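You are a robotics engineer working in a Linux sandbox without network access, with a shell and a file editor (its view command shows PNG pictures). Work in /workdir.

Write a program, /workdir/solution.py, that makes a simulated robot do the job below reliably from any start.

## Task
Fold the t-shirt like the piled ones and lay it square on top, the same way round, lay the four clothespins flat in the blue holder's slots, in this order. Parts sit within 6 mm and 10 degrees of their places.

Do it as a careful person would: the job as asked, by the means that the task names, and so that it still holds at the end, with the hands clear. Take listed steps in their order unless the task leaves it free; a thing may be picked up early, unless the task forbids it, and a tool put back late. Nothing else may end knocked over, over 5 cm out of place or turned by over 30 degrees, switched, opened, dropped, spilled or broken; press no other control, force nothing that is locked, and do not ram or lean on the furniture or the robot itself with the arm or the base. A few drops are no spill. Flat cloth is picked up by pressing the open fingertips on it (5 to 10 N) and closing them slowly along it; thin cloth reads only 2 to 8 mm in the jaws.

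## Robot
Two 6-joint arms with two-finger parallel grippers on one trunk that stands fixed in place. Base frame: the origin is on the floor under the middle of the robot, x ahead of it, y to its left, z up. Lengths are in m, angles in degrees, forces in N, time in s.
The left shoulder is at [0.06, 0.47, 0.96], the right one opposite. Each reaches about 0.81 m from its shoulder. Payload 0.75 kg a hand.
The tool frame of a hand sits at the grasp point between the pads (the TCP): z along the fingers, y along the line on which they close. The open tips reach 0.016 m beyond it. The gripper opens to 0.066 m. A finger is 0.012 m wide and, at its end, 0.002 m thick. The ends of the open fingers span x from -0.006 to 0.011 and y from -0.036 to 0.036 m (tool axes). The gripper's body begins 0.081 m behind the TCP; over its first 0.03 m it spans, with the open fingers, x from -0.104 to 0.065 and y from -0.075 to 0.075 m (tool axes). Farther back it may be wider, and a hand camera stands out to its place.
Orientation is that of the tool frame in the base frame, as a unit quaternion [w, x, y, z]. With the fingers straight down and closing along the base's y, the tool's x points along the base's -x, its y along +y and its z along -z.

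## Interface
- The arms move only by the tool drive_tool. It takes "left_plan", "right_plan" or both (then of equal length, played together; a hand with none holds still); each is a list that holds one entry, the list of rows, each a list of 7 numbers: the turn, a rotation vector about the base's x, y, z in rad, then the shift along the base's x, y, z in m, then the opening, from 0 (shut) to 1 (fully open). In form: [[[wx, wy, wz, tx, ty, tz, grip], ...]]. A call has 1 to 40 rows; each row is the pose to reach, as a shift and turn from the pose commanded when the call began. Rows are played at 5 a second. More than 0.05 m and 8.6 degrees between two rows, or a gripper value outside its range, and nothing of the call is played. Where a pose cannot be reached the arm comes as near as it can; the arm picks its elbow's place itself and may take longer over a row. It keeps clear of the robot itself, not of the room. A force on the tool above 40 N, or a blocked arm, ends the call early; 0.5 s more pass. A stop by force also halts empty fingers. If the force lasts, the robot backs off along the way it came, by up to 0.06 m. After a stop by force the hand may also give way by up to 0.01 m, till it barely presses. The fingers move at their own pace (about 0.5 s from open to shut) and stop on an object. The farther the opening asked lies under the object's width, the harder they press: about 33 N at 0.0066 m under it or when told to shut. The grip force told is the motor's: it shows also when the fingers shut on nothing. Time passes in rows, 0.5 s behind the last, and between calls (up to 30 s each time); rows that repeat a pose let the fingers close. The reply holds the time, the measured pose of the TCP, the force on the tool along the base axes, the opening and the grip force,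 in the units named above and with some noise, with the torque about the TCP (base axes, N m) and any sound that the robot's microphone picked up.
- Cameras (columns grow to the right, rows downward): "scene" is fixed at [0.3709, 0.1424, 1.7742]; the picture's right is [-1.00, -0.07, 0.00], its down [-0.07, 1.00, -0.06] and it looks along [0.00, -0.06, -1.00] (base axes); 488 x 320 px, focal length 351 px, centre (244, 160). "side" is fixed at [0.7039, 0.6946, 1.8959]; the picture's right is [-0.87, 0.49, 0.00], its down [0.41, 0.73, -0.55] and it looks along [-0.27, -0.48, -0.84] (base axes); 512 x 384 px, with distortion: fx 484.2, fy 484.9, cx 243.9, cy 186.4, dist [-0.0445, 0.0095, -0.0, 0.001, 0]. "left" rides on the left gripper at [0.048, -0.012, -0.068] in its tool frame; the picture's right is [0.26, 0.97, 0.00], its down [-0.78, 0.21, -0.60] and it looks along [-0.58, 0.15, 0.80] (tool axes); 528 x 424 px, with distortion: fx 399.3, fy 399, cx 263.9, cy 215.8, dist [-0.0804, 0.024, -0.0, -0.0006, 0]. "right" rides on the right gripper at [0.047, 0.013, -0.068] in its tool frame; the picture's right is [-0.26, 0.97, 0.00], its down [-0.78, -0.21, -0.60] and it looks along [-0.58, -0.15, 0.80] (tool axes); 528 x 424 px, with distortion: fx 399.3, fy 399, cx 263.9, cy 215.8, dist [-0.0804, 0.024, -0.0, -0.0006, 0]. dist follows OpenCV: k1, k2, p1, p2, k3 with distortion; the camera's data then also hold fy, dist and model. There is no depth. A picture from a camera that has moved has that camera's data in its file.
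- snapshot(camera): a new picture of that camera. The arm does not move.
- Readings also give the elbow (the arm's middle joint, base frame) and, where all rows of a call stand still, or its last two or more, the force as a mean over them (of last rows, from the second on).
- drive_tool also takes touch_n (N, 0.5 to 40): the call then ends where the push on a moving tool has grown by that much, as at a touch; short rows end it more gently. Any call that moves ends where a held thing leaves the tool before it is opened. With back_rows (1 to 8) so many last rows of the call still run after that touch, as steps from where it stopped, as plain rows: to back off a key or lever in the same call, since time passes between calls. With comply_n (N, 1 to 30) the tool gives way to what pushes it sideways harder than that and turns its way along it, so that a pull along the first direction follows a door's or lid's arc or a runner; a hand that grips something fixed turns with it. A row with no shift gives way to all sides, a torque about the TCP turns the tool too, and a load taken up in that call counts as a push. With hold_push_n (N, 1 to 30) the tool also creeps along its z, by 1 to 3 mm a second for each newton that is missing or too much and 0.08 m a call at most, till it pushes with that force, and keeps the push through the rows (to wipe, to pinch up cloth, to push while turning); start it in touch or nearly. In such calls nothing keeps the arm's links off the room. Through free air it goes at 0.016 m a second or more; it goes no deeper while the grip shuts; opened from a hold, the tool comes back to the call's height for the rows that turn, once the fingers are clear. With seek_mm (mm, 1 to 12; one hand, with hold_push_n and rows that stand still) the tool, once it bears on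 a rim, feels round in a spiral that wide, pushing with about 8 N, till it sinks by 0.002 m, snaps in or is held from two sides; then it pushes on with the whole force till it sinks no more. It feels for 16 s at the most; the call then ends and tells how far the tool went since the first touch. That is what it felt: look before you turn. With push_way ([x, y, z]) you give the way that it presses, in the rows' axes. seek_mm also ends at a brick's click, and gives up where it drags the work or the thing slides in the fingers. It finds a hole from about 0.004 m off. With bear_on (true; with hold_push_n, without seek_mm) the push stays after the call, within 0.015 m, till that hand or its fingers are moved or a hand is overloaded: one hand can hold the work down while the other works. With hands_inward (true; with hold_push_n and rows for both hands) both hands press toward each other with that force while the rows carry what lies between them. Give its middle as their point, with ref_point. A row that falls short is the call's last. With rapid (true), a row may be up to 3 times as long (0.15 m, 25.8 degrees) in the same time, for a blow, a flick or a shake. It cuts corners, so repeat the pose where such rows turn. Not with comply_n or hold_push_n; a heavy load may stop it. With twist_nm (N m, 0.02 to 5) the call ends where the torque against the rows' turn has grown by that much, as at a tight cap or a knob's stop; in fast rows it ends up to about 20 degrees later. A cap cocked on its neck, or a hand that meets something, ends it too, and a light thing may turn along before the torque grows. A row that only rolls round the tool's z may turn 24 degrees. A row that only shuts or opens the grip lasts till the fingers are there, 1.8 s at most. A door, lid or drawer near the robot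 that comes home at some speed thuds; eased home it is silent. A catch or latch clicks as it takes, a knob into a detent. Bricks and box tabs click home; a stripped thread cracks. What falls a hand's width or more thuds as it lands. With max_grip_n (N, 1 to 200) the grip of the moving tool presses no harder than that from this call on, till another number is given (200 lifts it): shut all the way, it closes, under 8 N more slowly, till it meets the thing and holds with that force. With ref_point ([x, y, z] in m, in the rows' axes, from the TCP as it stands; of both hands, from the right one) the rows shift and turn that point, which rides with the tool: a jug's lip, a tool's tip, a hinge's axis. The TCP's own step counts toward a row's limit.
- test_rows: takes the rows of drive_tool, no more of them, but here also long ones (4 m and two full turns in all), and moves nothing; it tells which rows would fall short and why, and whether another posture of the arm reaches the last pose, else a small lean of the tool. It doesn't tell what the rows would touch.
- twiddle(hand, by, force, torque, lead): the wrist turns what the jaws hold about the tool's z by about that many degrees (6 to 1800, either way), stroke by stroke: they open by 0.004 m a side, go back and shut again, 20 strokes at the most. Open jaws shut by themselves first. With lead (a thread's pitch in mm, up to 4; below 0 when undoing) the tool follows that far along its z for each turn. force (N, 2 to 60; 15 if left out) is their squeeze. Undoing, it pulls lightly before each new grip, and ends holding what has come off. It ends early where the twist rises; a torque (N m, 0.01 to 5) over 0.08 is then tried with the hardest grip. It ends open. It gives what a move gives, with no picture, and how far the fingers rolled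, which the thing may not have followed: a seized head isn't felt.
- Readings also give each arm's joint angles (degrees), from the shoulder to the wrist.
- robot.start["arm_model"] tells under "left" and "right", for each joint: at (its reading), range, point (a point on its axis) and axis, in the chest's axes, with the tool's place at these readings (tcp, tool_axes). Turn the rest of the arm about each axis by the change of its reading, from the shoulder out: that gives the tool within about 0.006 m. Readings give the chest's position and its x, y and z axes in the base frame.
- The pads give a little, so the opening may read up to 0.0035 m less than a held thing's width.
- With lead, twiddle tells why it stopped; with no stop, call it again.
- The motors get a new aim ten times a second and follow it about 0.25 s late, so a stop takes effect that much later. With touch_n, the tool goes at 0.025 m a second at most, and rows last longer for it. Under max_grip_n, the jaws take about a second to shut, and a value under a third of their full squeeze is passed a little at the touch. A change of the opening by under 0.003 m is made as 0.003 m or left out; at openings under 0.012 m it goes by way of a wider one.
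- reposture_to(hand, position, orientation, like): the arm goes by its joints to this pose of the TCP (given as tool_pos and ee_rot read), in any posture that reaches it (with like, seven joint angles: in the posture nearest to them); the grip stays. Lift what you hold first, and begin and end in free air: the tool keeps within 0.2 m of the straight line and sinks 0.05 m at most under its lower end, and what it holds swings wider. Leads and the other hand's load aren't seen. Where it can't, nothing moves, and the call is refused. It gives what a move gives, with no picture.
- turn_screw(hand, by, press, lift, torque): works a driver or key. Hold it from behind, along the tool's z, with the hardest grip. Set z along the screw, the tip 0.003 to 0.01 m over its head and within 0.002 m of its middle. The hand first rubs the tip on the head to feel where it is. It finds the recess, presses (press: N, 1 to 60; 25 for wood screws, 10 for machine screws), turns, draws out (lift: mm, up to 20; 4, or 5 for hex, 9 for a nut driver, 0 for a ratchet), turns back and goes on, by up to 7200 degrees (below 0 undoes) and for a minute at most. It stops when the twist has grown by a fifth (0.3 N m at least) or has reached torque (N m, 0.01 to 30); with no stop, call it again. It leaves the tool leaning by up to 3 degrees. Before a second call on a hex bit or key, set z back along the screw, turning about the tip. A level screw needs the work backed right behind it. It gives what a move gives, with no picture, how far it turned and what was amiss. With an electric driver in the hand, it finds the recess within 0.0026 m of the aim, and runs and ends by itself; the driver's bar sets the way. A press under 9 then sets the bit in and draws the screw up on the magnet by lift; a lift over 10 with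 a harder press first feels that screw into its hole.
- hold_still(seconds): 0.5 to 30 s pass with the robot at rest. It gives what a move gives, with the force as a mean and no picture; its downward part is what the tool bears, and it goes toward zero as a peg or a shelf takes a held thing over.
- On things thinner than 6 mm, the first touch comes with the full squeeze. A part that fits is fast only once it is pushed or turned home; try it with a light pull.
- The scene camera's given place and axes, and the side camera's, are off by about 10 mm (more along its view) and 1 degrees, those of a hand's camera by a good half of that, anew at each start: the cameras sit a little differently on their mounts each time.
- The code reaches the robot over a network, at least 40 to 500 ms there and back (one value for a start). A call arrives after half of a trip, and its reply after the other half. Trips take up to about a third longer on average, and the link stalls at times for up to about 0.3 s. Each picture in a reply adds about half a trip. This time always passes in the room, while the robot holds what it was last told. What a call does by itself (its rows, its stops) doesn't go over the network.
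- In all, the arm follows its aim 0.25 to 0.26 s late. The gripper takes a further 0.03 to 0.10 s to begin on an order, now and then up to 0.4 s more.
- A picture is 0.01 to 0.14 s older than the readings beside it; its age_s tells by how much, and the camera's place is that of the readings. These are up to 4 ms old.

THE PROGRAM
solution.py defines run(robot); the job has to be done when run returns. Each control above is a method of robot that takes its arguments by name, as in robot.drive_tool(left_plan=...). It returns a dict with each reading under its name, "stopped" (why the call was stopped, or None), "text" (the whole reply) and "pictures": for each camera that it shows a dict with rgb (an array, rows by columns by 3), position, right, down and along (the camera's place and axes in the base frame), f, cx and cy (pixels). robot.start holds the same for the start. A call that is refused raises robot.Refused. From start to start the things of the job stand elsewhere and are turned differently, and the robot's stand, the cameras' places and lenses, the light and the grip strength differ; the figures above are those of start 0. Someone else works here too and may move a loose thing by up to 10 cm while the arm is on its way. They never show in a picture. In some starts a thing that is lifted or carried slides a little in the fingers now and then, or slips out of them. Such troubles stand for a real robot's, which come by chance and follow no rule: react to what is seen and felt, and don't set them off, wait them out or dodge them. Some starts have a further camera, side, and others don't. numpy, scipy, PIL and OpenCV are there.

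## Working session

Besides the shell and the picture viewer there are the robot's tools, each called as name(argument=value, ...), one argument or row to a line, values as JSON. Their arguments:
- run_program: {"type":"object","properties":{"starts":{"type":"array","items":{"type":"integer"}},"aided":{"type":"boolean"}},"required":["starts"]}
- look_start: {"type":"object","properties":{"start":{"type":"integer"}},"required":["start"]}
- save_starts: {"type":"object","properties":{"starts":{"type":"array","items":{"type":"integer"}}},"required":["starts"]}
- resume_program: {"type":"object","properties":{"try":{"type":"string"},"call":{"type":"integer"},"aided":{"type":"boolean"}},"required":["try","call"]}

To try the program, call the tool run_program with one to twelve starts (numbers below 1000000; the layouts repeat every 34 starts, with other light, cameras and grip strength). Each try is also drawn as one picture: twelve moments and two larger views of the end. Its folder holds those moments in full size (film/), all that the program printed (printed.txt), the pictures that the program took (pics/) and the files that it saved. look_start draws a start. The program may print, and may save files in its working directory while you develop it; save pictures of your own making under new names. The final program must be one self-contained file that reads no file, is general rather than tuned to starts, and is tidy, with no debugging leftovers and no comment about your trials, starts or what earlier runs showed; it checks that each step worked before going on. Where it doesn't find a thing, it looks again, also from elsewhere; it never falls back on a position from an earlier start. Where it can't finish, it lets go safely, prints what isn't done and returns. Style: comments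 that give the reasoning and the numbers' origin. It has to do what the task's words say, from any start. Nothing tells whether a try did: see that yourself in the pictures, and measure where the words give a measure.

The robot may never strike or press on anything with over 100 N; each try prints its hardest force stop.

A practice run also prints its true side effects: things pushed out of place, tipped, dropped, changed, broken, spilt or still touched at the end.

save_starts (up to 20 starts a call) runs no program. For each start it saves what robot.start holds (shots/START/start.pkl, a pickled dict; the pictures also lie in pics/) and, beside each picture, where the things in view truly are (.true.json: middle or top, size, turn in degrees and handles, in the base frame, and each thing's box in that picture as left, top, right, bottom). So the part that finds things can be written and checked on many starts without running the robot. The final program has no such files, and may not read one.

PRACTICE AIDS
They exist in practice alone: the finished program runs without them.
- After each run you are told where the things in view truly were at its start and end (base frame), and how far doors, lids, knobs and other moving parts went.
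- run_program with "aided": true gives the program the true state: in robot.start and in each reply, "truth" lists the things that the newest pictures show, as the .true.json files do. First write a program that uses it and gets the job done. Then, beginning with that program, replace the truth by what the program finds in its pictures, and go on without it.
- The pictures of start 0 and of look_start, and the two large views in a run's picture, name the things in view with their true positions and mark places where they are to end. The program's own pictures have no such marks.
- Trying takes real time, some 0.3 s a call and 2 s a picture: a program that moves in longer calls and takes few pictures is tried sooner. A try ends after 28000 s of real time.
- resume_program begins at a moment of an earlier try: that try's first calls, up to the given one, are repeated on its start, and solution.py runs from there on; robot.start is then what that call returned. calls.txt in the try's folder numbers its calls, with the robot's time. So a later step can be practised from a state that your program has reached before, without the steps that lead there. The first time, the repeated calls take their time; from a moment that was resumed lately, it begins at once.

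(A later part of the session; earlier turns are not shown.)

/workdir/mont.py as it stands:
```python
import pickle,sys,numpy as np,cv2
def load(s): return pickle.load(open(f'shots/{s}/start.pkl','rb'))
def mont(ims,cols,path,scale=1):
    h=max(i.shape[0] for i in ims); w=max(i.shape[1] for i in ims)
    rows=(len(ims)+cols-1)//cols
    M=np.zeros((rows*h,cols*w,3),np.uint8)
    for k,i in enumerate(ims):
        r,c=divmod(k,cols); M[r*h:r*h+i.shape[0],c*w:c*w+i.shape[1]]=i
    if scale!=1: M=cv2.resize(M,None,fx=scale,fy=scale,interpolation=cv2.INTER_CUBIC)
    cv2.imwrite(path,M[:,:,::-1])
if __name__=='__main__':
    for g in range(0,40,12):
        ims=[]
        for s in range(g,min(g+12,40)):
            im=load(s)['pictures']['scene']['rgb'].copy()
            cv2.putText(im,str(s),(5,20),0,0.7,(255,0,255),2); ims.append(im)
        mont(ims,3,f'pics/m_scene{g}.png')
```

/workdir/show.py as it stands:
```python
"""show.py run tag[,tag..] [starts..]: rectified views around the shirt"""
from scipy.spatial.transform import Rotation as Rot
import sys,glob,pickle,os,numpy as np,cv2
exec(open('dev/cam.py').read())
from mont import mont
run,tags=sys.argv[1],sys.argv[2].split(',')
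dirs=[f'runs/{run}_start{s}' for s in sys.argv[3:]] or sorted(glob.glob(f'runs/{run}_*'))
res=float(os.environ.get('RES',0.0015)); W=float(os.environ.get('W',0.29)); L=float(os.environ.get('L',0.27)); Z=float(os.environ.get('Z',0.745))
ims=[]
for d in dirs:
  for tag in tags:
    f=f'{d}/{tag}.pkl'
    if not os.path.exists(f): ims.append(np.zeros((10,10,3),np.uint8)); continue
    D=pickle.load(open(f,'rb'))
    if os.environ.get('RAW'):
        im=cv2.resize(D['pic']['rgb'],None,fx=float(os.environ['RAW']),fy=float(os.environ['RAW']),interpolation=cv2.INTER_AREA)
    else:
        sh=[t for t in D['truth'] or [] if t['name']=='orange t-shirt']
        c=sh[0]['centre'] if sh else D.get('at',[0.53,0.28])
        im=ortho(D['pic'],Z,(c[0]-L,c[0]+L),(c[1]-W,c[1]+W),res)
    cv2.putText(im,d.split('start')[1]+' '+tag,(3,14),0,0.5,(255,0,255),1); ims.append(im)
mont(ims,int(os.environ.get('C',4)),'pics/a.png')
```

run_program(
  starts=[2,3,4,7,8,9,18,24,30,19],
  aided=true,
)

```text
start 2: the program ran to its end; ended at 474 s after 273 calls; force stops 0; side effects: none; picture: runs/021_start2/film.png
truly, at the start (base frame, m): orange t-shirt middle [0.568, 0.251, 0.742], its own corners (two of the hem, then the upper outer ends) [[0.337, 0.084, 0.742], [0.337, 0.417, 0.742], [0.683, 0.503, 0.743], [0.683, -0.002, 0.743]], the middle of its top edge [0.771, 0.251, 0.742], 100% lying open; blue holder middle [0.438, -0.229, 0.746], turned 90.0 degrees; clothespin middle [0.355, -0.104, 0.748], turned 86.0 degrees; clothespin middle [0.433, 0.002, 0.748], turned 1.0 degrees; clothespin middle [0.422, -0.072, 0.748], turned 112.0 degrees; clothespin middle [0.49, -0.103, 0.748], turned -110.0 degrees; folded orange t-shirt middle [0.66, -0.131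, 0.771], turned -93.0 degrees; folded orange t-shirt middle [0.67, -0.131, 0.75], turned -95.0 degrees
truly, at the end (base frame, m): orange t-shirt middle [0.673, -0.114, 0.793], its own corners (two of the hem, then the upper outer ends) [[0.628, -0.19, 0.786], [0.738, -0.174, 0.82], [0.646, -0.167, 0.794], [0.693, -0.167, 0.813]], the middle of its top edge [0.65, -0.213, 0.783], 24% lying open; blue holder middle [0.437, -0.23, 0.746], turned 89.0 degrees; clothespin middle [0.436, -0.214, 0.754], turned -2.0 degrees; clothespin middle [0.437, -0.182, 0.754], turned 0.0 degrees; clothespin middle [0.437, -0.246, 0.754], turned -3.0 degrees; clothespin middle [0.434, -0.279, 0.754], turned 179.0 degrees

start 3: the program ran to its end; ended at 826 s after 399 calls; force stops 1, the hardest at 42 N; side effects: none; picture: runs/021_start3/film.png
truly, at the start (base frame, m): orange t-shirt middle [0.529, 0.22, 0.742], its own corners (two of the hem, then the upper outer ends) [[0.301, 0.049, 0.742], [0.294, 0.382, 0.742], [0.639, 0.475, 0.743], [0.649, -0.03, 0.743]], the middle of its top edge [0.732, 0.224, 0.742], 100% lying open; blue holder middle [0.382, -0.278, 0.746], turned -179.0 degrees; clothespin middle [0.299, -0.152, 0.748], turned 86.0 degrees; clothespin middle [0.26, -0.214, 0.748], turned 98.0 degrees; clothespin middle [0.332, -0.046, 0.748], turned -66.0 degrees; clothespin middle [0.418, -0.129, 0.748], turned 59.0 degrees; folded orange t-shirt middle [0.617, -0.207, 0.771], turned -73.0 degrees; folded orange t-shirt middle [0.627, -0.196, 0.75], turned -76.0 degrees
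truly, at the end (base frame, m): orange t-shirt middle [0.622, -0.143, 0.776], its own corners (two of the hem, then the upper outer ends) [[0.58, -0.026, 0.75], [0.616, -0.068, 0.758], [0.62, -0.196, 0.821], [0.663, -0.148, 0.806]], the middle of its top edge [0.63, -0.236, 0.783], 22% lying open; blue holder middle [0.382, -0.279, 0.746], turned -179.0 degrees; clothespin middle [0.368, -0.279, 0.77], turned 92.0 degrees; clothespin middle [0.26, -0.214, 0.748], turned 98.0 degrees; clothespin middle [0.367, -0.278, 0.754], turned -88.0 degrees; clothespin middle [0.399, -0.284, 0.758], turned 92.0 degrees; mustard pot middle [0.347, 0.579, 0.757], turned 90.0 degrees; pepper pot middle [0.307, 0.634, 0.768], turned 90.0 degrees; salt pot middle [0.382, 0.634, 0.768], turned 90.0 degrees; egg spoon middle [0.345, 0.685, 0.748], turned -88.0 degrees; egg spoon middle [0.345, 0.734, 0.748], turned -92.0 degrees; folded orange t-shirt middle [0.677, -0.254, 0.771], turned -71.0 degrees; folded orange t-shirt middle [0.683, -0.239, 0.75], turned -74.0 degrees
ERR Unfinished("not all clothespins lie in the holder's slots")

start 4: the program ran to its end; ended at 3119 s after 1362 calls; force stops 1, the hardest at 40 N; side effects: ps holder on the floor; ps pin2 on the floor; picture: runs/021_start4/film.png
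truly, at the start (base frame, m): orange t-shirt middle [0.58, 0.223, 0.742], its own corners (two of the hem, then the upper outer ends) [[0.338, 0.072, 0.742], [0.36, 0.404, 0.742], [0.711, 0.467, 0.743], [0.678, -0.037, 0.743]], the middle of its top edge [0.782, 0.209, 0.742], 100% lying open; blue holder middle [0.375, -0.303, 0.746], turned -95.0 degrees; clothespin middle [0.343, -0.095, 0.748], turned 103.0 degrees; clothespin middle [0.403, -0.045, 0.748], turned -66.0 degrees; clothespin middle [0.42, -0.161, 0.748], turned -99.0 degrees; clothespin middle [0.466, -0.215, 0.748], turned -87.0 degrees; folded orange t-shirt middle [0.614, -0.224, 0.771], turned -90.0 degrees; folded orange t-shirt middle [0.624, -0.221, 0.75], turned -92.0 degrees
truly, at the end (base frame, m): orange t-shirt middle [0.486, 0.161, 0.752], its own corners (two of the hem, then the upper outer ends) [[0.428, 0.231, 0.771], [0.42, 0.131, 0.763], [0.443, 0.237, 0.745], [0.417, 0.136, 0.749]], the middle of its top edge [0.377, 0.214, 0.742], 28% lying open; blue holder middle [0.082, -0.359, 0.006], turned 129.0 degrees; clothespin middle [0.374, -0.315, 0.748], turned -7.0 degrees; clothespin middle [0.377, -0.283, 0.748], turned 175.0 degrees; clothespin middle [0.33, 0.388, 0.008], turned 163.0 degrees; clothespin middle [0.37, -0.351, 0.748], turned 174.0 degrees; mustard pot middle [0.397, 0.579, 0.757], turned 90.0 degrees; pepper pot middle [0.357, 0.634, 0.768], turned 90.0 degrees; salt pot middle [0.432, 0.634, 0.768], turned 90.0 degrees; egg spoon middle [0.395, 0.685, 0.748], turned -88.0 degrees; egg spoon middle [0.395, 0.734, 0.748], turned -92.0 degrees; egg cup middle [0.359, 0.797, 0.758], turned 90.0 degrees; egg cup middle [0.431, 0.797, 0.758], turned 90.0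 degrees
the shirt could not be pinched with both hands
ERR Unfinished("not all clothespins lie in the holder's slots")

start 7: the program ran to its end; ended at 556 s after 290 calls; force stops 0; side effects: none; picture: runs/021_start7/film.png
truly, at the start (base frame, m): orange t-shirt middle [0.591, 0.224, 0.742], its own corners (two of the hem, then the upper outer ends) [[0.344, 0.081, 0.742], [0.377, 0.413, 0.742], [0.73, 0.464, 0.743], [0.681, -0.038, 0.743]], the middle of its top edge [0.793, 0.205, 0.742], 100% lying open; blue holder middle [0.397, -0.291, 0.746], turned -90.0 degrees; clothespin middle [0.339, -0.139, 0.748], turned -91.0 degrees; clothespin middle [0.411, -0.025, 0.748], turned -121.0 degrees; clothespin middle [0.502, -0.282, 0.748], turned -96.0 degrees; clothespin middle [0.492, -0.131, 0.748], turned -128.0 degrees; folded orange t-shirt middle [0.732, -0.201, 0.771], turned -84.0 degrees
truly, at the end (base frame, m): orange t-shirt middle [0.68, -0.151, 0.776], its own corners (two of the hem, then the upper outer ends) [[0.706, -0.059, 0.746], [0.612, -0.161, 0.747], [0.804, -0.163, 0.783], [0.659, -0.04, 0.747]], the middle of its top edge [0.835, -0.186, 0.783], 38% lying open; blue holder middle [0.397, -0.294, 0.746], turned -90.0 degrees; clothespin middle [0.395, -0.245, 0.754], turned 180.0 degrees; clothespin middle [0.396, -0.31, 0.754], turned 179.0 degrees; clothespin middle [0.397, -0.343, 0.754], turned -179.0 degrees; clothespin middle [0.397, -0.277, 0.754], turned 178.0 degrees; mustard pot middle [0.397, 0.579, 0.757], turned 90.0 degrees; pepper pot middle [0.357, 0.634, 0.768], turned 90.0 degrees; salt pot middle [0.432, 0.634, 0.768], turned 90.0 degrees; egg spoon middle [0.395, 0.685,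 0.748], turned -88.0 degrees; egg spoon middle [0.395, 0.734, 0.748], turned -92.0 degrees; egg cup middle [0.359, 0.797, 0.758], turned 90.0 degrees; egg cup middle [0.431, 0.797, 0.758], turned 90.0 degrees

start 8: the program ran to its end; ended at 1007 s after 475 calls; force stops 0; side effects: ps pin0 on the floor; ps pin2 is still touched; picture: runs/021_start8/film.png
truly, at the start (base frame, m): orange t-shirt middle [0.529, 0.226, 0.742], its own corners (two of the hem, then the upper outer ends) [[0.289, 0.071, 0.742], [0.306, 0.404, 0.742], [0.656, 0.472, 0.743], [0.631, -0.032, 0.743]], the middle of its top edge [0.732, 0.216, 0.742], 100% lying open; blue holder middle [0.374, -0.328, 0.746], turned 3.0 degrees; clothespin middle [0.285, -0.097, 0.748], turned -122.0 degrees; clothespin middle [0.346, -0.082, 0.748], turned -99.0 degrees; clothespin middle [0.37, -0.189, 0.748], turned 106.0 degrees; clothespin middle [0.428, -0.154, 0.748], turned -96.0 degrees; folded orange t-shirt middle [0.666, -0.239, 0.771], turned -80.0 degrees; folded orange t-shirt middle [0.677, -0.228, 0.75], turned -83.0 degrees
truly, at the end (base frame, m): orange t-shirt middle [0.632, -0.181, 0.771], its own corners (two of the hem, then the upper outer ends) [[0.568, -0.079, 0.783], [0.639, -0.107, 0.774], [0.736, -0.186, 0.779], [0.639, -0.168, 0.801]], the middle of its top edge [0.644, -0.3, 0.783], 29% lying open; blue holder middle [0.355, -0.289, 0.746], turned -81.0 degrees; clothespin middle [0.067, -0.593, 0.007], turned -77.0 degrees; clothespin middle [0.359, -0.337, 0.757], turned -173.0 degrees; clothespin middle [-0.025, -0.124, 0.147], turned -177.0 degrees; clothespin middle [0.347, -0.241, 0.754], turned 10.0 degrees; mustard pot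 middle [0.347, 0.579, 0.757], turned 90.0 degrees; pepper pot middle [0.307, 0.634, 0.768], turned 90.0 degrees; salt pot middle [0.382, 0.634, 0.768], turned 90.0 degrees; egg spoon middle [0.344, 0.686, 0.748], turned -88.0 degrees; egg spoon middle [0.344, 0.734, 0.748], turned -92.0 degrees
ERR Unfinished("not all clothespins lie in the holder's slots")

start 9: the program ran to its end; ended at 1688 s after 749 calls; force stops 0; side effects: none; picture: runs/021_start9/film.png
truly, at the start (base frame, m): orange t-shirt middle [0.452, 0.281, 0.742], its own corners (two of the hem, then the upper outer ends) [[0.214, 0.124, 0.742], [0.228, 0.457, 0.742], [0.577, 0.528, 0.743], [0.556, 0.024, 0.743]], the middle of its top edge [0.655, 0.273, 0.742], 100% lying open; blue holder middle [0.286, -0.257, 0.746], turned -179.0 degrees; clothespin middle [0.271, 0.03, 0.748], turned 84.0 degrees; clothespin middle [0.253, -0.106, 0.748], turned -101.0 degrees; clothespin middle [0.33, -0.106, 0.748], turned 127.0 degrees; clothespin middle [0.439, 0.002, 0.748], turned 161.0 degrees; folded orange t-shirt middle [0.508, -0.198, 0.771], turned -87.0 degrees; folded orange t-shirt middle [0.519, -0.192, 0.75], turned -89.0 degrees
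truly, at the end (base frame, m): orange t-shirt middle [0.519, -0.105, 0.78], its own corners (two of the hem, then the upper outer ends) [[0.475, 0.064, 0.748], [0.552, 0.05, 0.749], [0.591, -0.166, 0.783], [0.544, -0.075, 0.792]], the middle of its top edge [0.515, -0.236, 0.783], 33% lying open; blue holder middle [0.294, -0.257, 0.746], turned -179.0 degrees; clothespin middle [0.279, -0.258, 0.754], turned 90.0 degrees; clothespin middle [0.245, -0.258, 0.754], turned -88.0 degrees; clothespin middle [0.31, -0.258, 0.756], turned 91.0 degrees; clothespin middle [0.456, -0.075, 0.748], turned 170.0 degrees
ERR Unfinished("not all clothespins lie in the holder's slots")

start 18: the program ran to its end; ended at 2289 s after 1086 calls; force stops 0; side effects: none; picture: runs/021_start18/film.png
truly, at the start (base frame, m): orange t-shirt middle [0.47, 0.326, 0.742], its own corners (two of the hem, then the upper outer ends) [[0.23, 0.172, 0.742], [0.248, 0.505, 0.742], [0.599, 0.571, 0.743], [0.571, 0.068, 0.743]], the middle of its top edge [0.672, 0.315, 0.742], 100% lying open; blue holder middle [0.283, -0.195, 0.746], turned -92.0 degrees; clothespin middle [0.401, -0.199, 0.748], turned -113.0 degrees; clothespin middle [0.281, 0.02, 0.748], turned -68.0 degrees; clothespin middle [0.348, -0.021, 0.748], turned 95.0 degrees; clothespin middle [0.399, 0.018, 0.748], turned -74.0 degrees; folded orange t-shirt middle [0.584, -0.099, 0.771], turned -115.0 degrees; folded orange t-shirt middle [0.593, -0.094, 0.75], turned -117.0 degrees
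truly, at the end (base frame, m): orange t-shirt middle [0.528, -0.066, 0.77], its own corners (two of the hem, then the upper outer ends) [[0.467, -0.106, 0.759], [0.459, -0.106, 0.773], [0.516, -0.12, 0.763], [0.498, -0.096, 0.802]], the middle of its top edge [0.519, -0.167, 0.769], 18% lying open; blue holder middle [0.408, -0.016, 0.746], turned -70.0 degrees; clothespin middle [0.389, 0.032, 0.768], turned 21.0 degrees; clothespin middle [0.403, -0.003, 0.753], turned -160.0 degrees; clothespin middle [0.391, 0.028, 0.753], turned 19.0 degrees; clothespin middle [0.394, 0.011, 0.764], turned -159.0 degrees
ERR Unfinished("not all clothespins lie in the holder's slots")

start 24: the program ran to its end; ended at 2764 s after 1229 calls; force stops 3, the hardest at 57 N; side effects: ps holder on the floor; ps pin2 on the floor; ps pin3 on the floor; picture: runs/021_start24/film.png
truly, at the start (base frame, m): orange t-shirt middle [0.503, 0.28, 0.742], its own corners (two of the hem, then the upper outer ends) [[0.286, 0.094, 0.742], [0.258, 0.426, 0.742], [0.596, 0.541, 0.743], [0.639, 0.038, 0.743]], the middle of its top edge [0.705, 0.297, 0.742], 100% lying open; blue holder middle [0.308, -0.233, 0.746], turned 22.0 degrees; clothespin middle [0.234, -0.026, 0.748], turned 75.0 degrees; clothespin middle [0.293, -0.071, 0.748], turned -89.0 degrees; clothespin middle [0.37, -0.014, 0.748], turned 102.0 degrees; clothespin middle [0.503, -0.037, 0.748], turned 16.0 degrees; folded orange t-shirt middle [0.527, -0.201, 0.771], turned -86.0 degrees; folded orange t-shirt middle [0.54, -0.195, 0.75], turned -88.0 degrees
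truly, at the end (base frame, m): orange t-shirt middle [0.447, 0.16, 0.752], its own corners (two of the hem, then the upper outer ends) [[0.349, 0.175, 0.747], [0.383, 0.1, 0.766], [0.413, 0.196, 0.752], [0.395, 0.121, 0.749]], the middle of its top edge [0.333, 0.167, 0.742], 27% lying open; blue holder middle [0.621, -0.587, 0.006], turned -4.0 degrees; clothespin middle [0.504, -0.322, 0.79], turned 105.0 degrees; clothespin middle [0.538, -0.304, 0.79], turned -90.0 degrees; clothespin middle [0.858, -0.509, 0.007], turned 49.0 degrees; clothespin middle [0.738, -1.12, 0.008], turned 9.0 degrees; mustard pot middle [0.297, 0.629, 0.757], turned 90.0 degrees
the shirt could not be pinched with both hands
ERR Unfinished("not all clothespins lie in the holder's slots")

start 30: the program ran to its end; ended at 2725 s after 1306 calls; force stops 0; side effects: ps holder on the floor; ps pin3 on the floor; picture: runs/021_start30/film.png
truly, at the start (base frame, m): orange t-shirt middle [0.497, 0.295, 0.742], its own corners (two of the hem, then the upper outer ends) [[0.271, 0.121, 0.742], [0.26, 0.454, 0.742], [0.603, 0.552, 0.743], [0.621, 0.047, 0.743]], the middle of its top edge [0.7, 0.303, 0.742], 100% lying open; blue holder middle [0.283, -0.248, 0.746], turned 13.0 degrees; clothespin middle [0.373, -0.021, 0.748], turned 61.0 degrees; clothespin middle [0.281, -0.11, 0.748], turned -83.0 degrees; clothespin middle [0.265, -0.026, 0.748], turned 180.0 degrees; clothespin middle [0.377, -0.097, 0.748], turned 11.0 degrees; folded orange t-shirt middle [0.59, -0.137, 0.771], turned -105.0 degrees; folded orange t-shirt middle [0.599, -0.137, 0.75], turned -108.0 degrees
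truly, at the end (base frame, m): orange t-shirt middle [0.44, 0.16, 0.752], its own corners (two of the hem, then the upper outer ends) [[0.341, 0.198, 0.763], [0.374, 0.102, 0.768], [0.4, 0.219, 0.748], [0.395, 0.105, 0.749]], the middle of its top edge [0.327, 0.164, 0.742], 27% lying open; blue holder middle [0.387, -1.237, 0.006], turned -86.0 degrees; clothespin middle [0.27, -0.254, 0.748], turned 102.0 degrees; clothespin middle [0.236, -0.262, 0.748], turned -77.0 degrees; clothespin middle [0.302, -0.245, 0.748], turned -80.0 degrees; clothespin middle [0.49, -0.836, 0.007], turned 126.0 degrees
the shirt could not be pinched with both hands
ERR Unfinished("not all clothespins lie in the holder's slots")

start 19: the program ran to its end; ended at 760 s after 439 calls; force stops 0; side effects: none; picture: runs/021_start19/film.png
truly, at the start (base frame, m): orange t-shirt middle [0.6, 0.253, 0.742], its own corners (two of the hem, then the upper outer ends) [[0.363, 0.094, 0.742], [0.374, 0.427, 0.742], [0.723, 0.501, 0.743], [0.707, -0.003, 0.743]], the middle of its top edge [0.803, 0.246, 0.742], 100% lying open; blue holder middle [0.422, -0.239, 0.746], turned 174.0 degrees; clothespin middle [0.353, -0.036, 0.748], turned 86.0 degrees; clothespin middle [0.393, -0.117, 0.748], turned -94.0 degrees; clothespin middle [0.451, -0.062, 0.748], turned 96.0 degrees; clothespin middle [0.524, 0.023, 0.748], turned -106.0 degrees; folded orange t-shirt middle [0.689, -0.172, 0.771], turned -67.0 degrees
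truly, at the end (base frame, m): orange t-shirt middle [0.502, 0.163, 0.752], its own corners (two of the hem, then the upper outer ends) [[0.436, 0.212, 0.767], [0.438, 0.116, 0.766], [0.46, 0.233, 0.751], [0.432, 0.137, 0.749]], the middle of its top edge [0.385, 0.201, 0.742], 29% lying open; blue holder middle [0.426, -0.241, 0.746], turned 173.0 degrees; clothespin middle [0.409, -0.239, 0.754], turned 82.0 degrees; clothespin middle [0.379, -0.237, 0.754], turned -95.0 degrees; clothespin middle [0.442, -0.244, 0.754], turned 85.0 degrees; clothespin middle [0.476, -0.247, 0.757], turned -98.0 degrees
the shirt could not be pinched with both hands
```

```bash
cd /workdir; for s in 2 19; do sed -n '/== L/,/== P/p' runs/021_start$s/log.txt | grep -v '  pic\|^==' | sed 's/ z=\[[^]]*\]//; s/ t=[0-9.]*//; s/ F=\[[^]]*\]//' | cut -c1-135; done; C=7 RES=0.0026 W=0.22 L=0.27 python3 show.py 021 H0,H1,T0,Y0,E0,E1,top 2 3 4 7 8 9
```

```text
  fit cloth (-2.2, 0.9, np.float64(0.5)) [449. 522.] 0.22 [0.633 0.482] -0.1
  edge 1.0
pinch True l tip=[7.6 5.2 5. ] q=[-2. 58. 55.  2. 63. 27.] gap=0.0027 
>> left [(6, -164, 2), (18, 63, 11), (370, -44, 12), (355, -239, 2), (428, 10, 2)] 0.76 28
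  fit cloth (-3.4, -1.7, np.float64(0.6)) [449. 354.] 0.94 [0.558 0.284] 0.0
>> drag [(17, -169, 2), (26, 60, 10), (374, -49, 14), (349, -249, 2), (437, 2, 2)] 0.76 26
  fit cloth (0.5, 0.8, np.float64(-1.1)) [449. 522.] 0.23 [0.63  0.136] -1.1
  edge 1.0
pinch True l tip=[10.4 -1.   5.8] q=[ 33.  62.  49. -11.  44.   5.] gap=0.0031 
>> right [(20, -47, 6), (27, 61, 11), (370, -51, 16), (372, 47, 17), (437, -11, 2)] 0.49 27
  fit cloth (11.7, 18.0, np.float64(8.2)) [449. 192.] 0.42 [0.571 0.173] 8.2
  fit cloth (7.1, 11.5, np.float64(-7.3)) [449. 173.] 0.37 [0.354 0.153] 0.9
  fit cloth (-17.5, 1.6, np.float64(2.7)) [449. 187.] 0.39 [0.761 0.202] 10.9
  edge 2.0
pinch True l tip=[17.3 -3.2 11.7] q=[  29.   28.  129.   97.   26. -154.] gap=0.0043 
  edge -3.5
pinch True r tip=[9.  4.2 6.9] q=[ 57.  55.  67.  27.  28. -53.] gap=0.0062 
>> top [(3, -44, 231), (-12, 60, 222), (218, -42, 14), (209, 56, 17), (280, 4, 2)] 0.36 249
top l tip=[ -0.7  54.7 233.7] q=[ 47. -13. 125.  24.  40. -48.] gap=0.0023 
top r tip=[  4.  -51.8 230. ] q=[ 56.  30.  68.  27.  63. -54.] gap=0.0031 
>> down [(213, -46, 32), (203, 56, 27), (217, -40, 8), (209, 57, 7), (280, 5, 2)] 0.28 47
down l tip=[214.4  51.7  29.4] q=[  22.   36.  102.   55.   34. -104.] gap=0.0023 
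down r tip=[212.1 -53.2  30.9] q=[ 47.  64.  53.  47.  20. -86.] gap=0.0031 
   SHORT right 0.026 [ 0.32 -0.49  1.02]  []
  fit cloth (34.4, -0.2, np.float64(3.6)) [227. 179.] 0.61 [0.45  0.142] 14.5
  fit cloth (-4.5, -9.2, np.float64(-15.4)) [235. 181.] 0.63 [0.459 0.165] 174.6
  fit cloth (-0.1, -6.9, np.float64(-3.0)) [449. 196.] 0.32 [0.357 0.182] 171.5
  edge -0.5
   SHORT left 0.025 [0.402 0.259 0.792]  ['left n: row 1 (row 1: joint 6 at its end (1 is at the shoulder); short by 0.03 m and 2.0 deg
pinch True l tip=[23.2  0.2  5.3] q=[ 27.  30. 113.  23.  33. 176.] gap=0.0059 
  edge -1.5
pinch True r tip=[23. -8.  5.] q=[  63.   66.   40.  -15.   56. -105.] gap=0.0035 
   SHORT left 0.266 [0.447 0.04  1.   ]  ['left n: row 11 (row 11: joint 6 at its end (1 is at the shoulder); short by 0.017 m and 4.0 
   SHORT right 0.268 [ 0.44  -0.111  1.   ]  ['left n: row 11 (row 11: joint 6 at its end (1 is at the shoulder); short by 0.017 m and 
>> hung [(-289, 326, 82), (-242, 232, 105), (-239, 334, 76), (-247, 244, 84), (-302, 299, 72)] 0.22 117
hung l tip=[-255.5  369.2   97. ] q=[ 20.  15. 123.  53.  33. 175.] gap=0.0035 
hung r tip=[-269.4  222.3  102.3] q=[ 59.  48.  61.  -2.  39. -80.] gap=0.0035 
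   SHORT left 0.318 [0.664 0.03  0.815]  ['left n: row 1 (row 1: joint 6 at its end (1 is at the shoulder); short by 0.037 m and 6.0 de
   SHORT right 0.281 [ 0.657 -0.121  0.815]  ['left n: row 1 (row 1: joint 6 at its end (1 is at the shoulder); short by 0.037 m and 6.
>> laid [(-261, 297, 97), (-198, 188, 107), (-213, 304, 95), (-208, 237, 102), (-268, 271, 100)] 0.19 124
laid l tip=[-247.5  363.1   99.9] q=[ 20.  16. 122.  56.  33. 175.] gap=0.0035 
laid r tip=[-224.1  179.9  105.9] q=[ 52.  45.  67.   5.  35. -78.] gap=0.0031 
   SHORT left 0.044 [0.415 0.286 0.913]  ['left n: row 4 (row 4: joint 6 at its end (1 is at the shoulder); short by 0.017 m and 1.0 de
>> free [(-277, 239, 26), (-200, 190, 102), (-245, 272, 38), (-216, 222, 71), (-284, 207, 36)] 0.22 124
free l tip=[-366.   605.2  281.9] q=[ -3. -19. 114.  -3.  83.  -4.] gap=0.0655 
free r tip=[-226.  180.  107.] q=[ 52.  44.  67.   5.  35. -78.] gap=0.0031 
>> drawn [(-27, -59, 47), (83, -41, 81), (-11, -36, 57), (38, -35, 74), (-3, -81, 48)] 0.24 98
drawn l tip=[-367.4  605.4  281.3] q=[ -3. -19. 115.  -3.  83.  -4.] gap=0.0655 
drawn r tip=[ 66.4 -82.3  67.6] q=[13. 63. 46. 44. 39. -8.] gap=0.0031 
>> end [(-27, -59, 46), (82, -38, 80), (-10, -35, 54), (36, -33, 73), (-4, -81, 43)] 0.24 96
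pile (20.4, -30.8, np.float64(-6.3))
  fit cloth (0.3, 1.9, np.float64(1.1)) [449. 522.] 0.22 [0.673 0.485] -1.0
  edge 0.5
pinch True l tip=[6.  3.5 6.1] q=[-0. 61. 48. -2. 59. 32.] gap=0.0021 
>> left [(6, -165, 2), (20, 54, 19), (368, -53, 12), (353, -242, 2), (427, 5, 2)] 0.74 30
  fit cloth (-5.0, -5.7, np.float64(0.2)) [449. 354.] 0.94 [0.59  0.324] -1.9
>> drag [(14, -168, 2), (30, 56, 15), (373, -56, 14), (346, -251, 2), (436, 0, 2)] 0.76 29
  fit cloth (-0.3, 1.3, np.float64(-1.1)) [449. 522.] 0.23 [0.656 0.175] -3.0
  edge 0.5
pinch True l tip=[ 9.3 -3.6  6.8] q=[27. 62. 50. -7. 40. -1.] gap=0.0036 
>> right [(16, -55, 7), (30, 57, 16), (369, -60, 14), (373, 38, 17), (435, -14, 2)] 0.48 29
  fit cloth (10.2, 48.8, np.float64(13.0)) [449. 192.] 0.27 [0.596 0.204] 13.0
  fit cloth (9.5, 12.4, np.float64(-12.9)) [449. 168.] 0.32 [0.384 0.168] 0.1
  fit cloth (-49.8, 41.9, np.float64(19.6)) [449. 192.] 0.24 [0.743 0.28 ] 32.5
  edge 3.5
pinch True l tip=[18.9 -4.9 10.7] q=[  24.   30.  122.   82.   29. -139.] gap=0.0044 
  edge 2.0
pinch True r tip=[13.1  9.8  9.3] q=[ 58.  61.  54.  20.  28. -48.] gap=0.0049 
>> top [(1, -49, 228), (-1, 70, 217), (220, -51, 13), (215, 48, 17), (284, 2, 2)] 0.37 248
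top l tip=[  3.2  48.8 229.3] q=[ 64.   5. 105.  -9.  37.  12.] gap=0.0036 
top r tip=[  1.6 -52.3 229.3] q=[ 45.  27.  73.  32.  75. -88.] gap=0.0044 
>> down [(212, -41, 25), (202, 66, 25), (224, -51, 10), (218, 49, 12), (285, 3, 2)] 0.29 43
down l tip=[211.7  47.4  32.8] q=[ 32.  33. 108.  64.  17. -84.] gap=0.0036 
down r tip=[209.4 -42.7  27.4] q=[  47.   64.   51.   39.   25. -100.] gap=0.0044 
   SHORT right 0.024 [ 0.32 -0.49  1.02]  []
  fit cloth (38.0, 0.3, np.float64(2.6)) [239. 177.] 0.6 [0.458 0.099] 35.1
  fit cloth (-10.9, -11.3, np.float64(-26.5)) [251. 180.] 0.61 [0.492 0.168] 163.5
  fit cloth (-0.8, -7.6, np.float64(-4.4)) [449. 193.] 0.3 [0.389 0.207] 159.2
  edge -3.5
pinch True l tip=[20.3 -0.7  5.3] q=[ 21.  36. 101.  20.  46. 166.] gap=0.0034 
  edge -0.5
   SHORT right 0.022 [0.39  0.117 0.774]  ['rightan: row 1 (row 1: joint 2 at its end (1 is at the shoulder); short by 0.022 m and 1.0 
   SHORT right 0.025 [0.39  0.117 0.753]  ['rightan: row 2 (row 2: joint 2 at its end (1 is at the shoulder); short by 0.021 m and 1.0 
pinch False r tip=[ 4.6  1.5 24.1] q=[ 66.  71.  27. -16.  63. -94.] gap=0.0 
  edge -0.5
   SHORT right 0.028 [0.39  0.117 0.753]  ['rightan: row 1 (row 1: joint 2 at its end (1 is at the shoulder); short by 0.01 m and 0.0 d
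pinch False r tip=[ 5.4  1.3 31.2] q=[ 66.  71.  25. -16.  66. -95.] gap=0.0 
  edge -0.5
   SHORT right 0.032 [0.39  0.117 0.753]  ['rightan: row 1 (row 1: joint 2 at its end (1 is at the shoulder); short by 0.01 m and 0.0 d
pinch False r tip=[ 4.8  1.2 31.9] q=[ 66.  70.  26. -16.  65. -95.] gap=0.0 
  edge -0.5
   SHORT right 0.026 [0.39  0.117 0.753]  ['rightan: row 1 (row 1: joint 2 at its end (1 is at the shoulder); short by 0.01 m and 0.0 d
pinch False r tip=[-0.6  0.2 18.4] q=[ 66.  71.  27. -16.  64. -95.] gap=0.0 
UNFINISHED the shirt could not be pinched with both hands
   SHORT right 0.02 [ 0.32 -0.49  1.02]  []
```

View /workdir/pics/a.png

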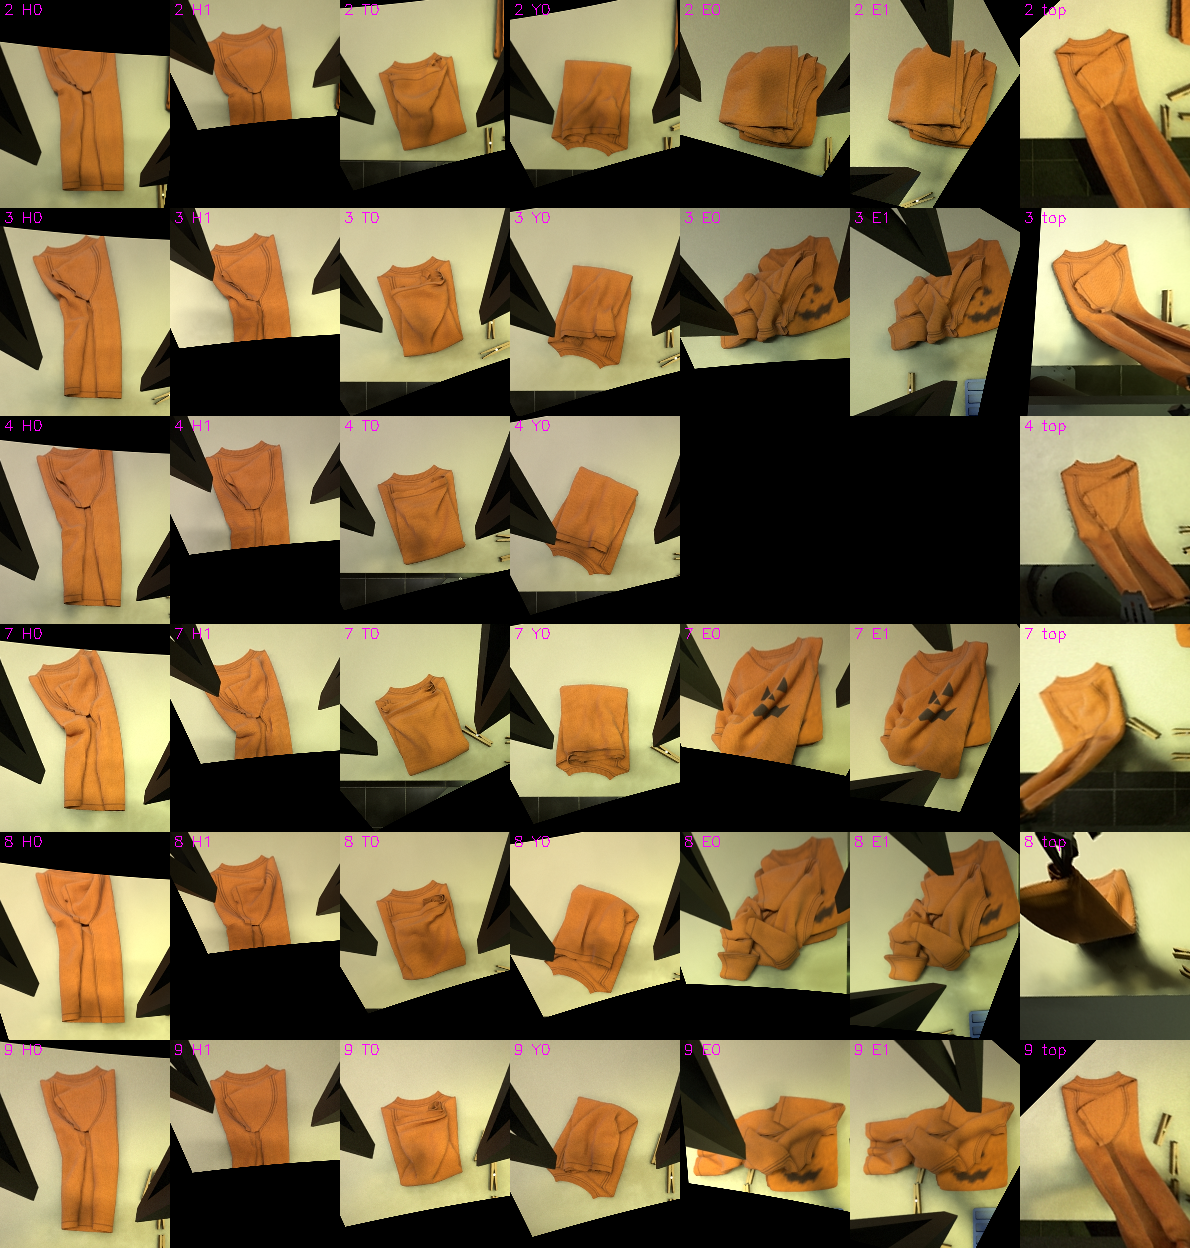

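```bash
cd /workdir && for s in 2 3 4 7 8 9 18 19 24 30; do echo -n "$s "; sed -n '/== T/,/== E/p' runs/021_start$s/log.txt | grep '  fit' | sed 's/np.float64//; s/  fit cloth//' | tr '\n' ' '; echo; done; for s in 9 19 3; do echo "--- $s"; sed -n '/== P/,$p' runs/021_start$s/log.txt | grep -v '  pic\|^==\|  fit' | sed 's/np.float64//g' | cut -c1-170 | head -16; done
```

```text
2  (34.4, -0.2, (3.6)) [227. 179.] 0.61 [0.45  0.142] 14.5  (-4.5, -9.2, (-15.4)) [235. 181.] 0.63 [0.459 0.165] 174.6  (-0.1, -6.9, (-3.0)) [449. 196.] 0.32 [0.357 0.182] 171.5 
3  (31.7, 8.6, (-1.1)) [239. 173.] 0.58 [0.442 0.143] 14.8  (-10.3, -6.8, (-20.8)) [250. 173.] 0.54 [0.44  0.164] 169.2  (-2.9, -11.3, (-5.8)) [449. 191.] 0.29 [0.337 0.195] 163.4 
4  (35.0, 0.9, (4.4)) [233. 177.] 0.55 [0.453 0.142] 14.5  (-16.8, -8.9, (-31.5)) [247. 178.] 0.6 [0.477 0.167] 158.5  (-2.4, -10.1, (-6.0)) [449. 193.] 0.27 [0.382 0.215] 152.4   fit holder (1.7, -0.4, (1.1)) [132. 106.] 0.44 [ 0.377 -0.302] 85.1 
7  (28.6, -5.4, (0.3)) [229. 177.] 0.65 [0.444 0.113] 22.2  (-2.3, -5.6, (-12.2)) [238. 181.] 0.63 [0.467 0.161] 177.8  (-0.4, -3.5, (-2.9)) [449. 190.] 0.36 [0.363 0.169] 174.9 
8  (35.7, 3.0, (3.7)) [237. 179.] 0.66 [0.451 0.146] 16.2  (-16.7, -10.7, (-30.6)) [251. 182.] 0.6 [0.446 0.169] 159.4  (-1.2, -9.8, (-5.7)) [449. 194.] 0.29 [0.347 0.216] 153.6 
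9  (36.9, -0.5, (2.8)) [231. 175.] 0.53 [0.458 0.148] 10.5  (-12.7, -9.1, (-29.4)) [240. 175.] 0.6 [0.442 0.166] 160.6  (-1.8, -11.2, (-5.2)) [449. 191.] 0.26 [0.349 0.211] 155.5 
18  (44.3, 2.3, (-0.6)) [212. 185.] 0.54 [0.459 0.144] 15.3  (-13.0, -12.8, (-17.3)) [221. 189.] 0.53 [0.442 0.17 ] 172.7  (2.3, -2.3, (-2.1)) [449. 196.] 0.28 [0.346 0.185] 170.6 
19  (38.0, 0.3, (2.6)) [239. 177.] 0.6 [0.458 0.099] 35.1  (-10.9, -11.3, (-26.5)) [251. 180.] 0.61 [0.492 0.168] 163.5  (-0.8, -7.6, (-4.4)) [449. 193.] 0.3 [0.389 0.207] 159.2   fit holder (-0.7, -1.0, (-0.8)) [132. 106.] 0.42 [ 0.423 -0.237] -6.8   fit holder (-0.4, -2.5, (3.1)) [132. 106.] 0.43 [ 0.423 -0.238] -8.9   fit holder (2.5, -4.0, (5.0)) [132. 106.] 0.41 [ 0.426 -0.24 ] -7.0   fit holder (-0.2, -4.0, (5.4)) [132. 106.] 0.41 [ 0.431 -0.24 ] -6.6 
24  (33.3, -4.6, (2.9)) [223. 185.] 0.66 [0.441 0.121] 26.0  (-8.7, -3.7, (-11.1)) [237. 185.] 0.63 [0.439 0.16 ] 178.9  (0.1, -6.5, (-3.6)) [449. 198.] 0.3 [0.336 0.169] 175.2   fit holder (2.4, -2.2, (-2.5)) [132. 106.] 0.44 [ 0.307 -0.233] 21.5   fit holder (2.3, -2.3, (-2.2)) [132. 106.] 0.42 [ 0.307 -0.233] 21.8   fit holder (4.5, 5.6, (4.9)) [132. 106.] 0.17 [ 0.551 -0.31 ] 16.9   fit holder (4.5, 5.6, (4.9)) [132. 106.] 0.17 [ 0.551 -0.31 ] 16.9 
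30  (40.0, 3.2, (4.6)) [224. 177.] 0.61 [0.452 0.144] 20.1  (-0.8, -4.5, (-9.3)) [231. 180.] 0.61 [0.431 0.16 ] 180.7  (1.0, -6.0, (-2.9)) [449. 192.] 0.33 [0.33  0.165] 177.9   fit holder (-1.2, -1.4, (0.5)) [132. 106.] 0.41 [ 0.283 -0.246] 12.5 
--- 9
holder (-2.2, 1.5, (0.4)) []
pick [ 0.253 -0.108] [-0.8  0.   5.4] 0.0133
holder (-2.4, 1.5, (0.9)) [((0.2, -47.0, 1.0), 0.754)]
pick [ 0.269 -0.031] [ 2.5 -0.   6.5] 0.0133
holder (-2.9, 1.1, (1.6)) [((3.8, -14.1, 0.0), 0.758), ((0.2, -47.0, 1.0), 0.754)]
pick [ 0.368 -0.029] None 0.0659
holder (-3.0, 0.8, (1.7)) [((3.8, -14.1, 0.0), 0.758), ((0.2, -47.0, 1.0), 0.754)]
pick [0.437 0.001] None 0.0659
holder (-2.8, 1.1, (1.6)) [((3.8, -14.1, 0.0), 0.758), ((0.2, -47.0, 1.0), 0.754)]
pick [ 0.414 -0.063] None 0.0659
holder (-3.0, 0.5, (1.2)) [((3.8, -14.1, 0.0), 0.758), ((0.2, -47.0, 1.0), 0.754)]
pick [ 0.414 -0.064] None 0.0659
holder (-3.4, 1.0, (1.2)) [((3.8, -14.1, 0.0), 0.758), ((0.2, -47.0, 1.0), 0.754)]
pick [ 0.414 -0.064] None 0.0659
holder (-2.4, 1.0, (1.1)) [((3.8, -14.1, 0.0), 0.758), ((0.2, -47.0, 1.0), 0.754)]
pick [ 0.188 -0.026] None 0.0659
--- 19
holder (-0.9, -2.2, (-0.8)) []
pick [ 0.395 -0.12 ] [2.7 0.  5.2] 0.0138
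holder (-1.8, -2.9, (-1.9)) [((-1.1, -48.5, -1.0), 0.754)]
pick [ 0.355 -0.033] [-1.7 -0.   2. ] 0.0138
holder (-1.4, -1.7, (-0.0)) [((-1.0, -16.2, -2.0), 0.754), ((-2.1, -48.6, -2.0), 0.754)]
pick [ 0.42  -0.036] [-0.7  0.   1.8] 0.0138
holder (-1.8, -1.3, (0.4)) [((0.1, -17.1, -1.0), 0.754), ((0.0, -49.4, -2.0), 0.754), ((1.0, 16.2, 2.0), 0.754)]
pick [ 0.513 -0.009] [1.2 0.  4.6] 0.0138
holder (-4.8, -1.7, (0.4)) [((-0.9, -17.2, -1.0), 0.754), ((-1.0, -49.5, -2.0), 0.754), ((1.0, 16.2, 2.0), 0.754), ((-1.3, 51.2, -1.0), 0.757)]
pick [ 0.38  -0.232] [-1.3 -0.   4.9] 0.0138
holder (-4.8, -1.7, (0.4)) [((0.1, -17.1, -1.0), 0.754), ((1.8, -47.1, 2.0), 0.754), ((1.0, 16.2, 2.0), 0.754), ((-0.1, 50.4, -1.0), 0.757)]
--- 3
holder (-1.4, -3.3, (0.6)) []
pick [ 0.264 -0.209] None 0.0635
holder (0.2, -2.1, (0.4)) []
pick [ 0.303 -0.148] [-1.2 -0.   5.4] 0.0137
holder (-0.8, -2.6, (1.0)) [((1.1, -49.0, 2.0), 0.754)]
pick [ 0.334 -0.039] [ 0.7 -0.   4.7] 0.0137
holder (-0.0, -2.5, (1.1)) [((1.2, -48.0, 2.0), 0.754), ((-1.3, -16.0, 2.0), 0.754)]
pick [ 0.406 -0.032] None 0.0657
holder (-1.0, -2.1, (0.7)) [((1.2, -48.0, 2.0), 0.754), ((-1.3, -16.0, 2.0), 0.754)]
pick [ 0.264 -0.208] None 0.0657
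holder (-0.7, -1.6, (1.5)) [((1.2, -48.0, 2.0), 0.754), ((-1.3, -16.0, 2.0), 0.754)]
pick [ 0.431 -0.081] [-0.4  0.   3.1] 0.0137
holder (-0.1, -2.8, (1.1)) [((1.1, -49.0, 2.0), 0.754), ((-1.3, -17.0, 0.0), 0.754), ((5.3, 16.9, 1.0), 0.758)]
pick [ 0.363 -0.275] None 0.0661
holder (0.6, -2.4, (1.9)) [((1.1, -49.0, 2.0), 0.754), ((-1.3, -17.0, 0.0), 0.754), ((5.3, 16.9, 1.0), 0.758)]
pick [ 0.264 -0.208] None 0.0661
```

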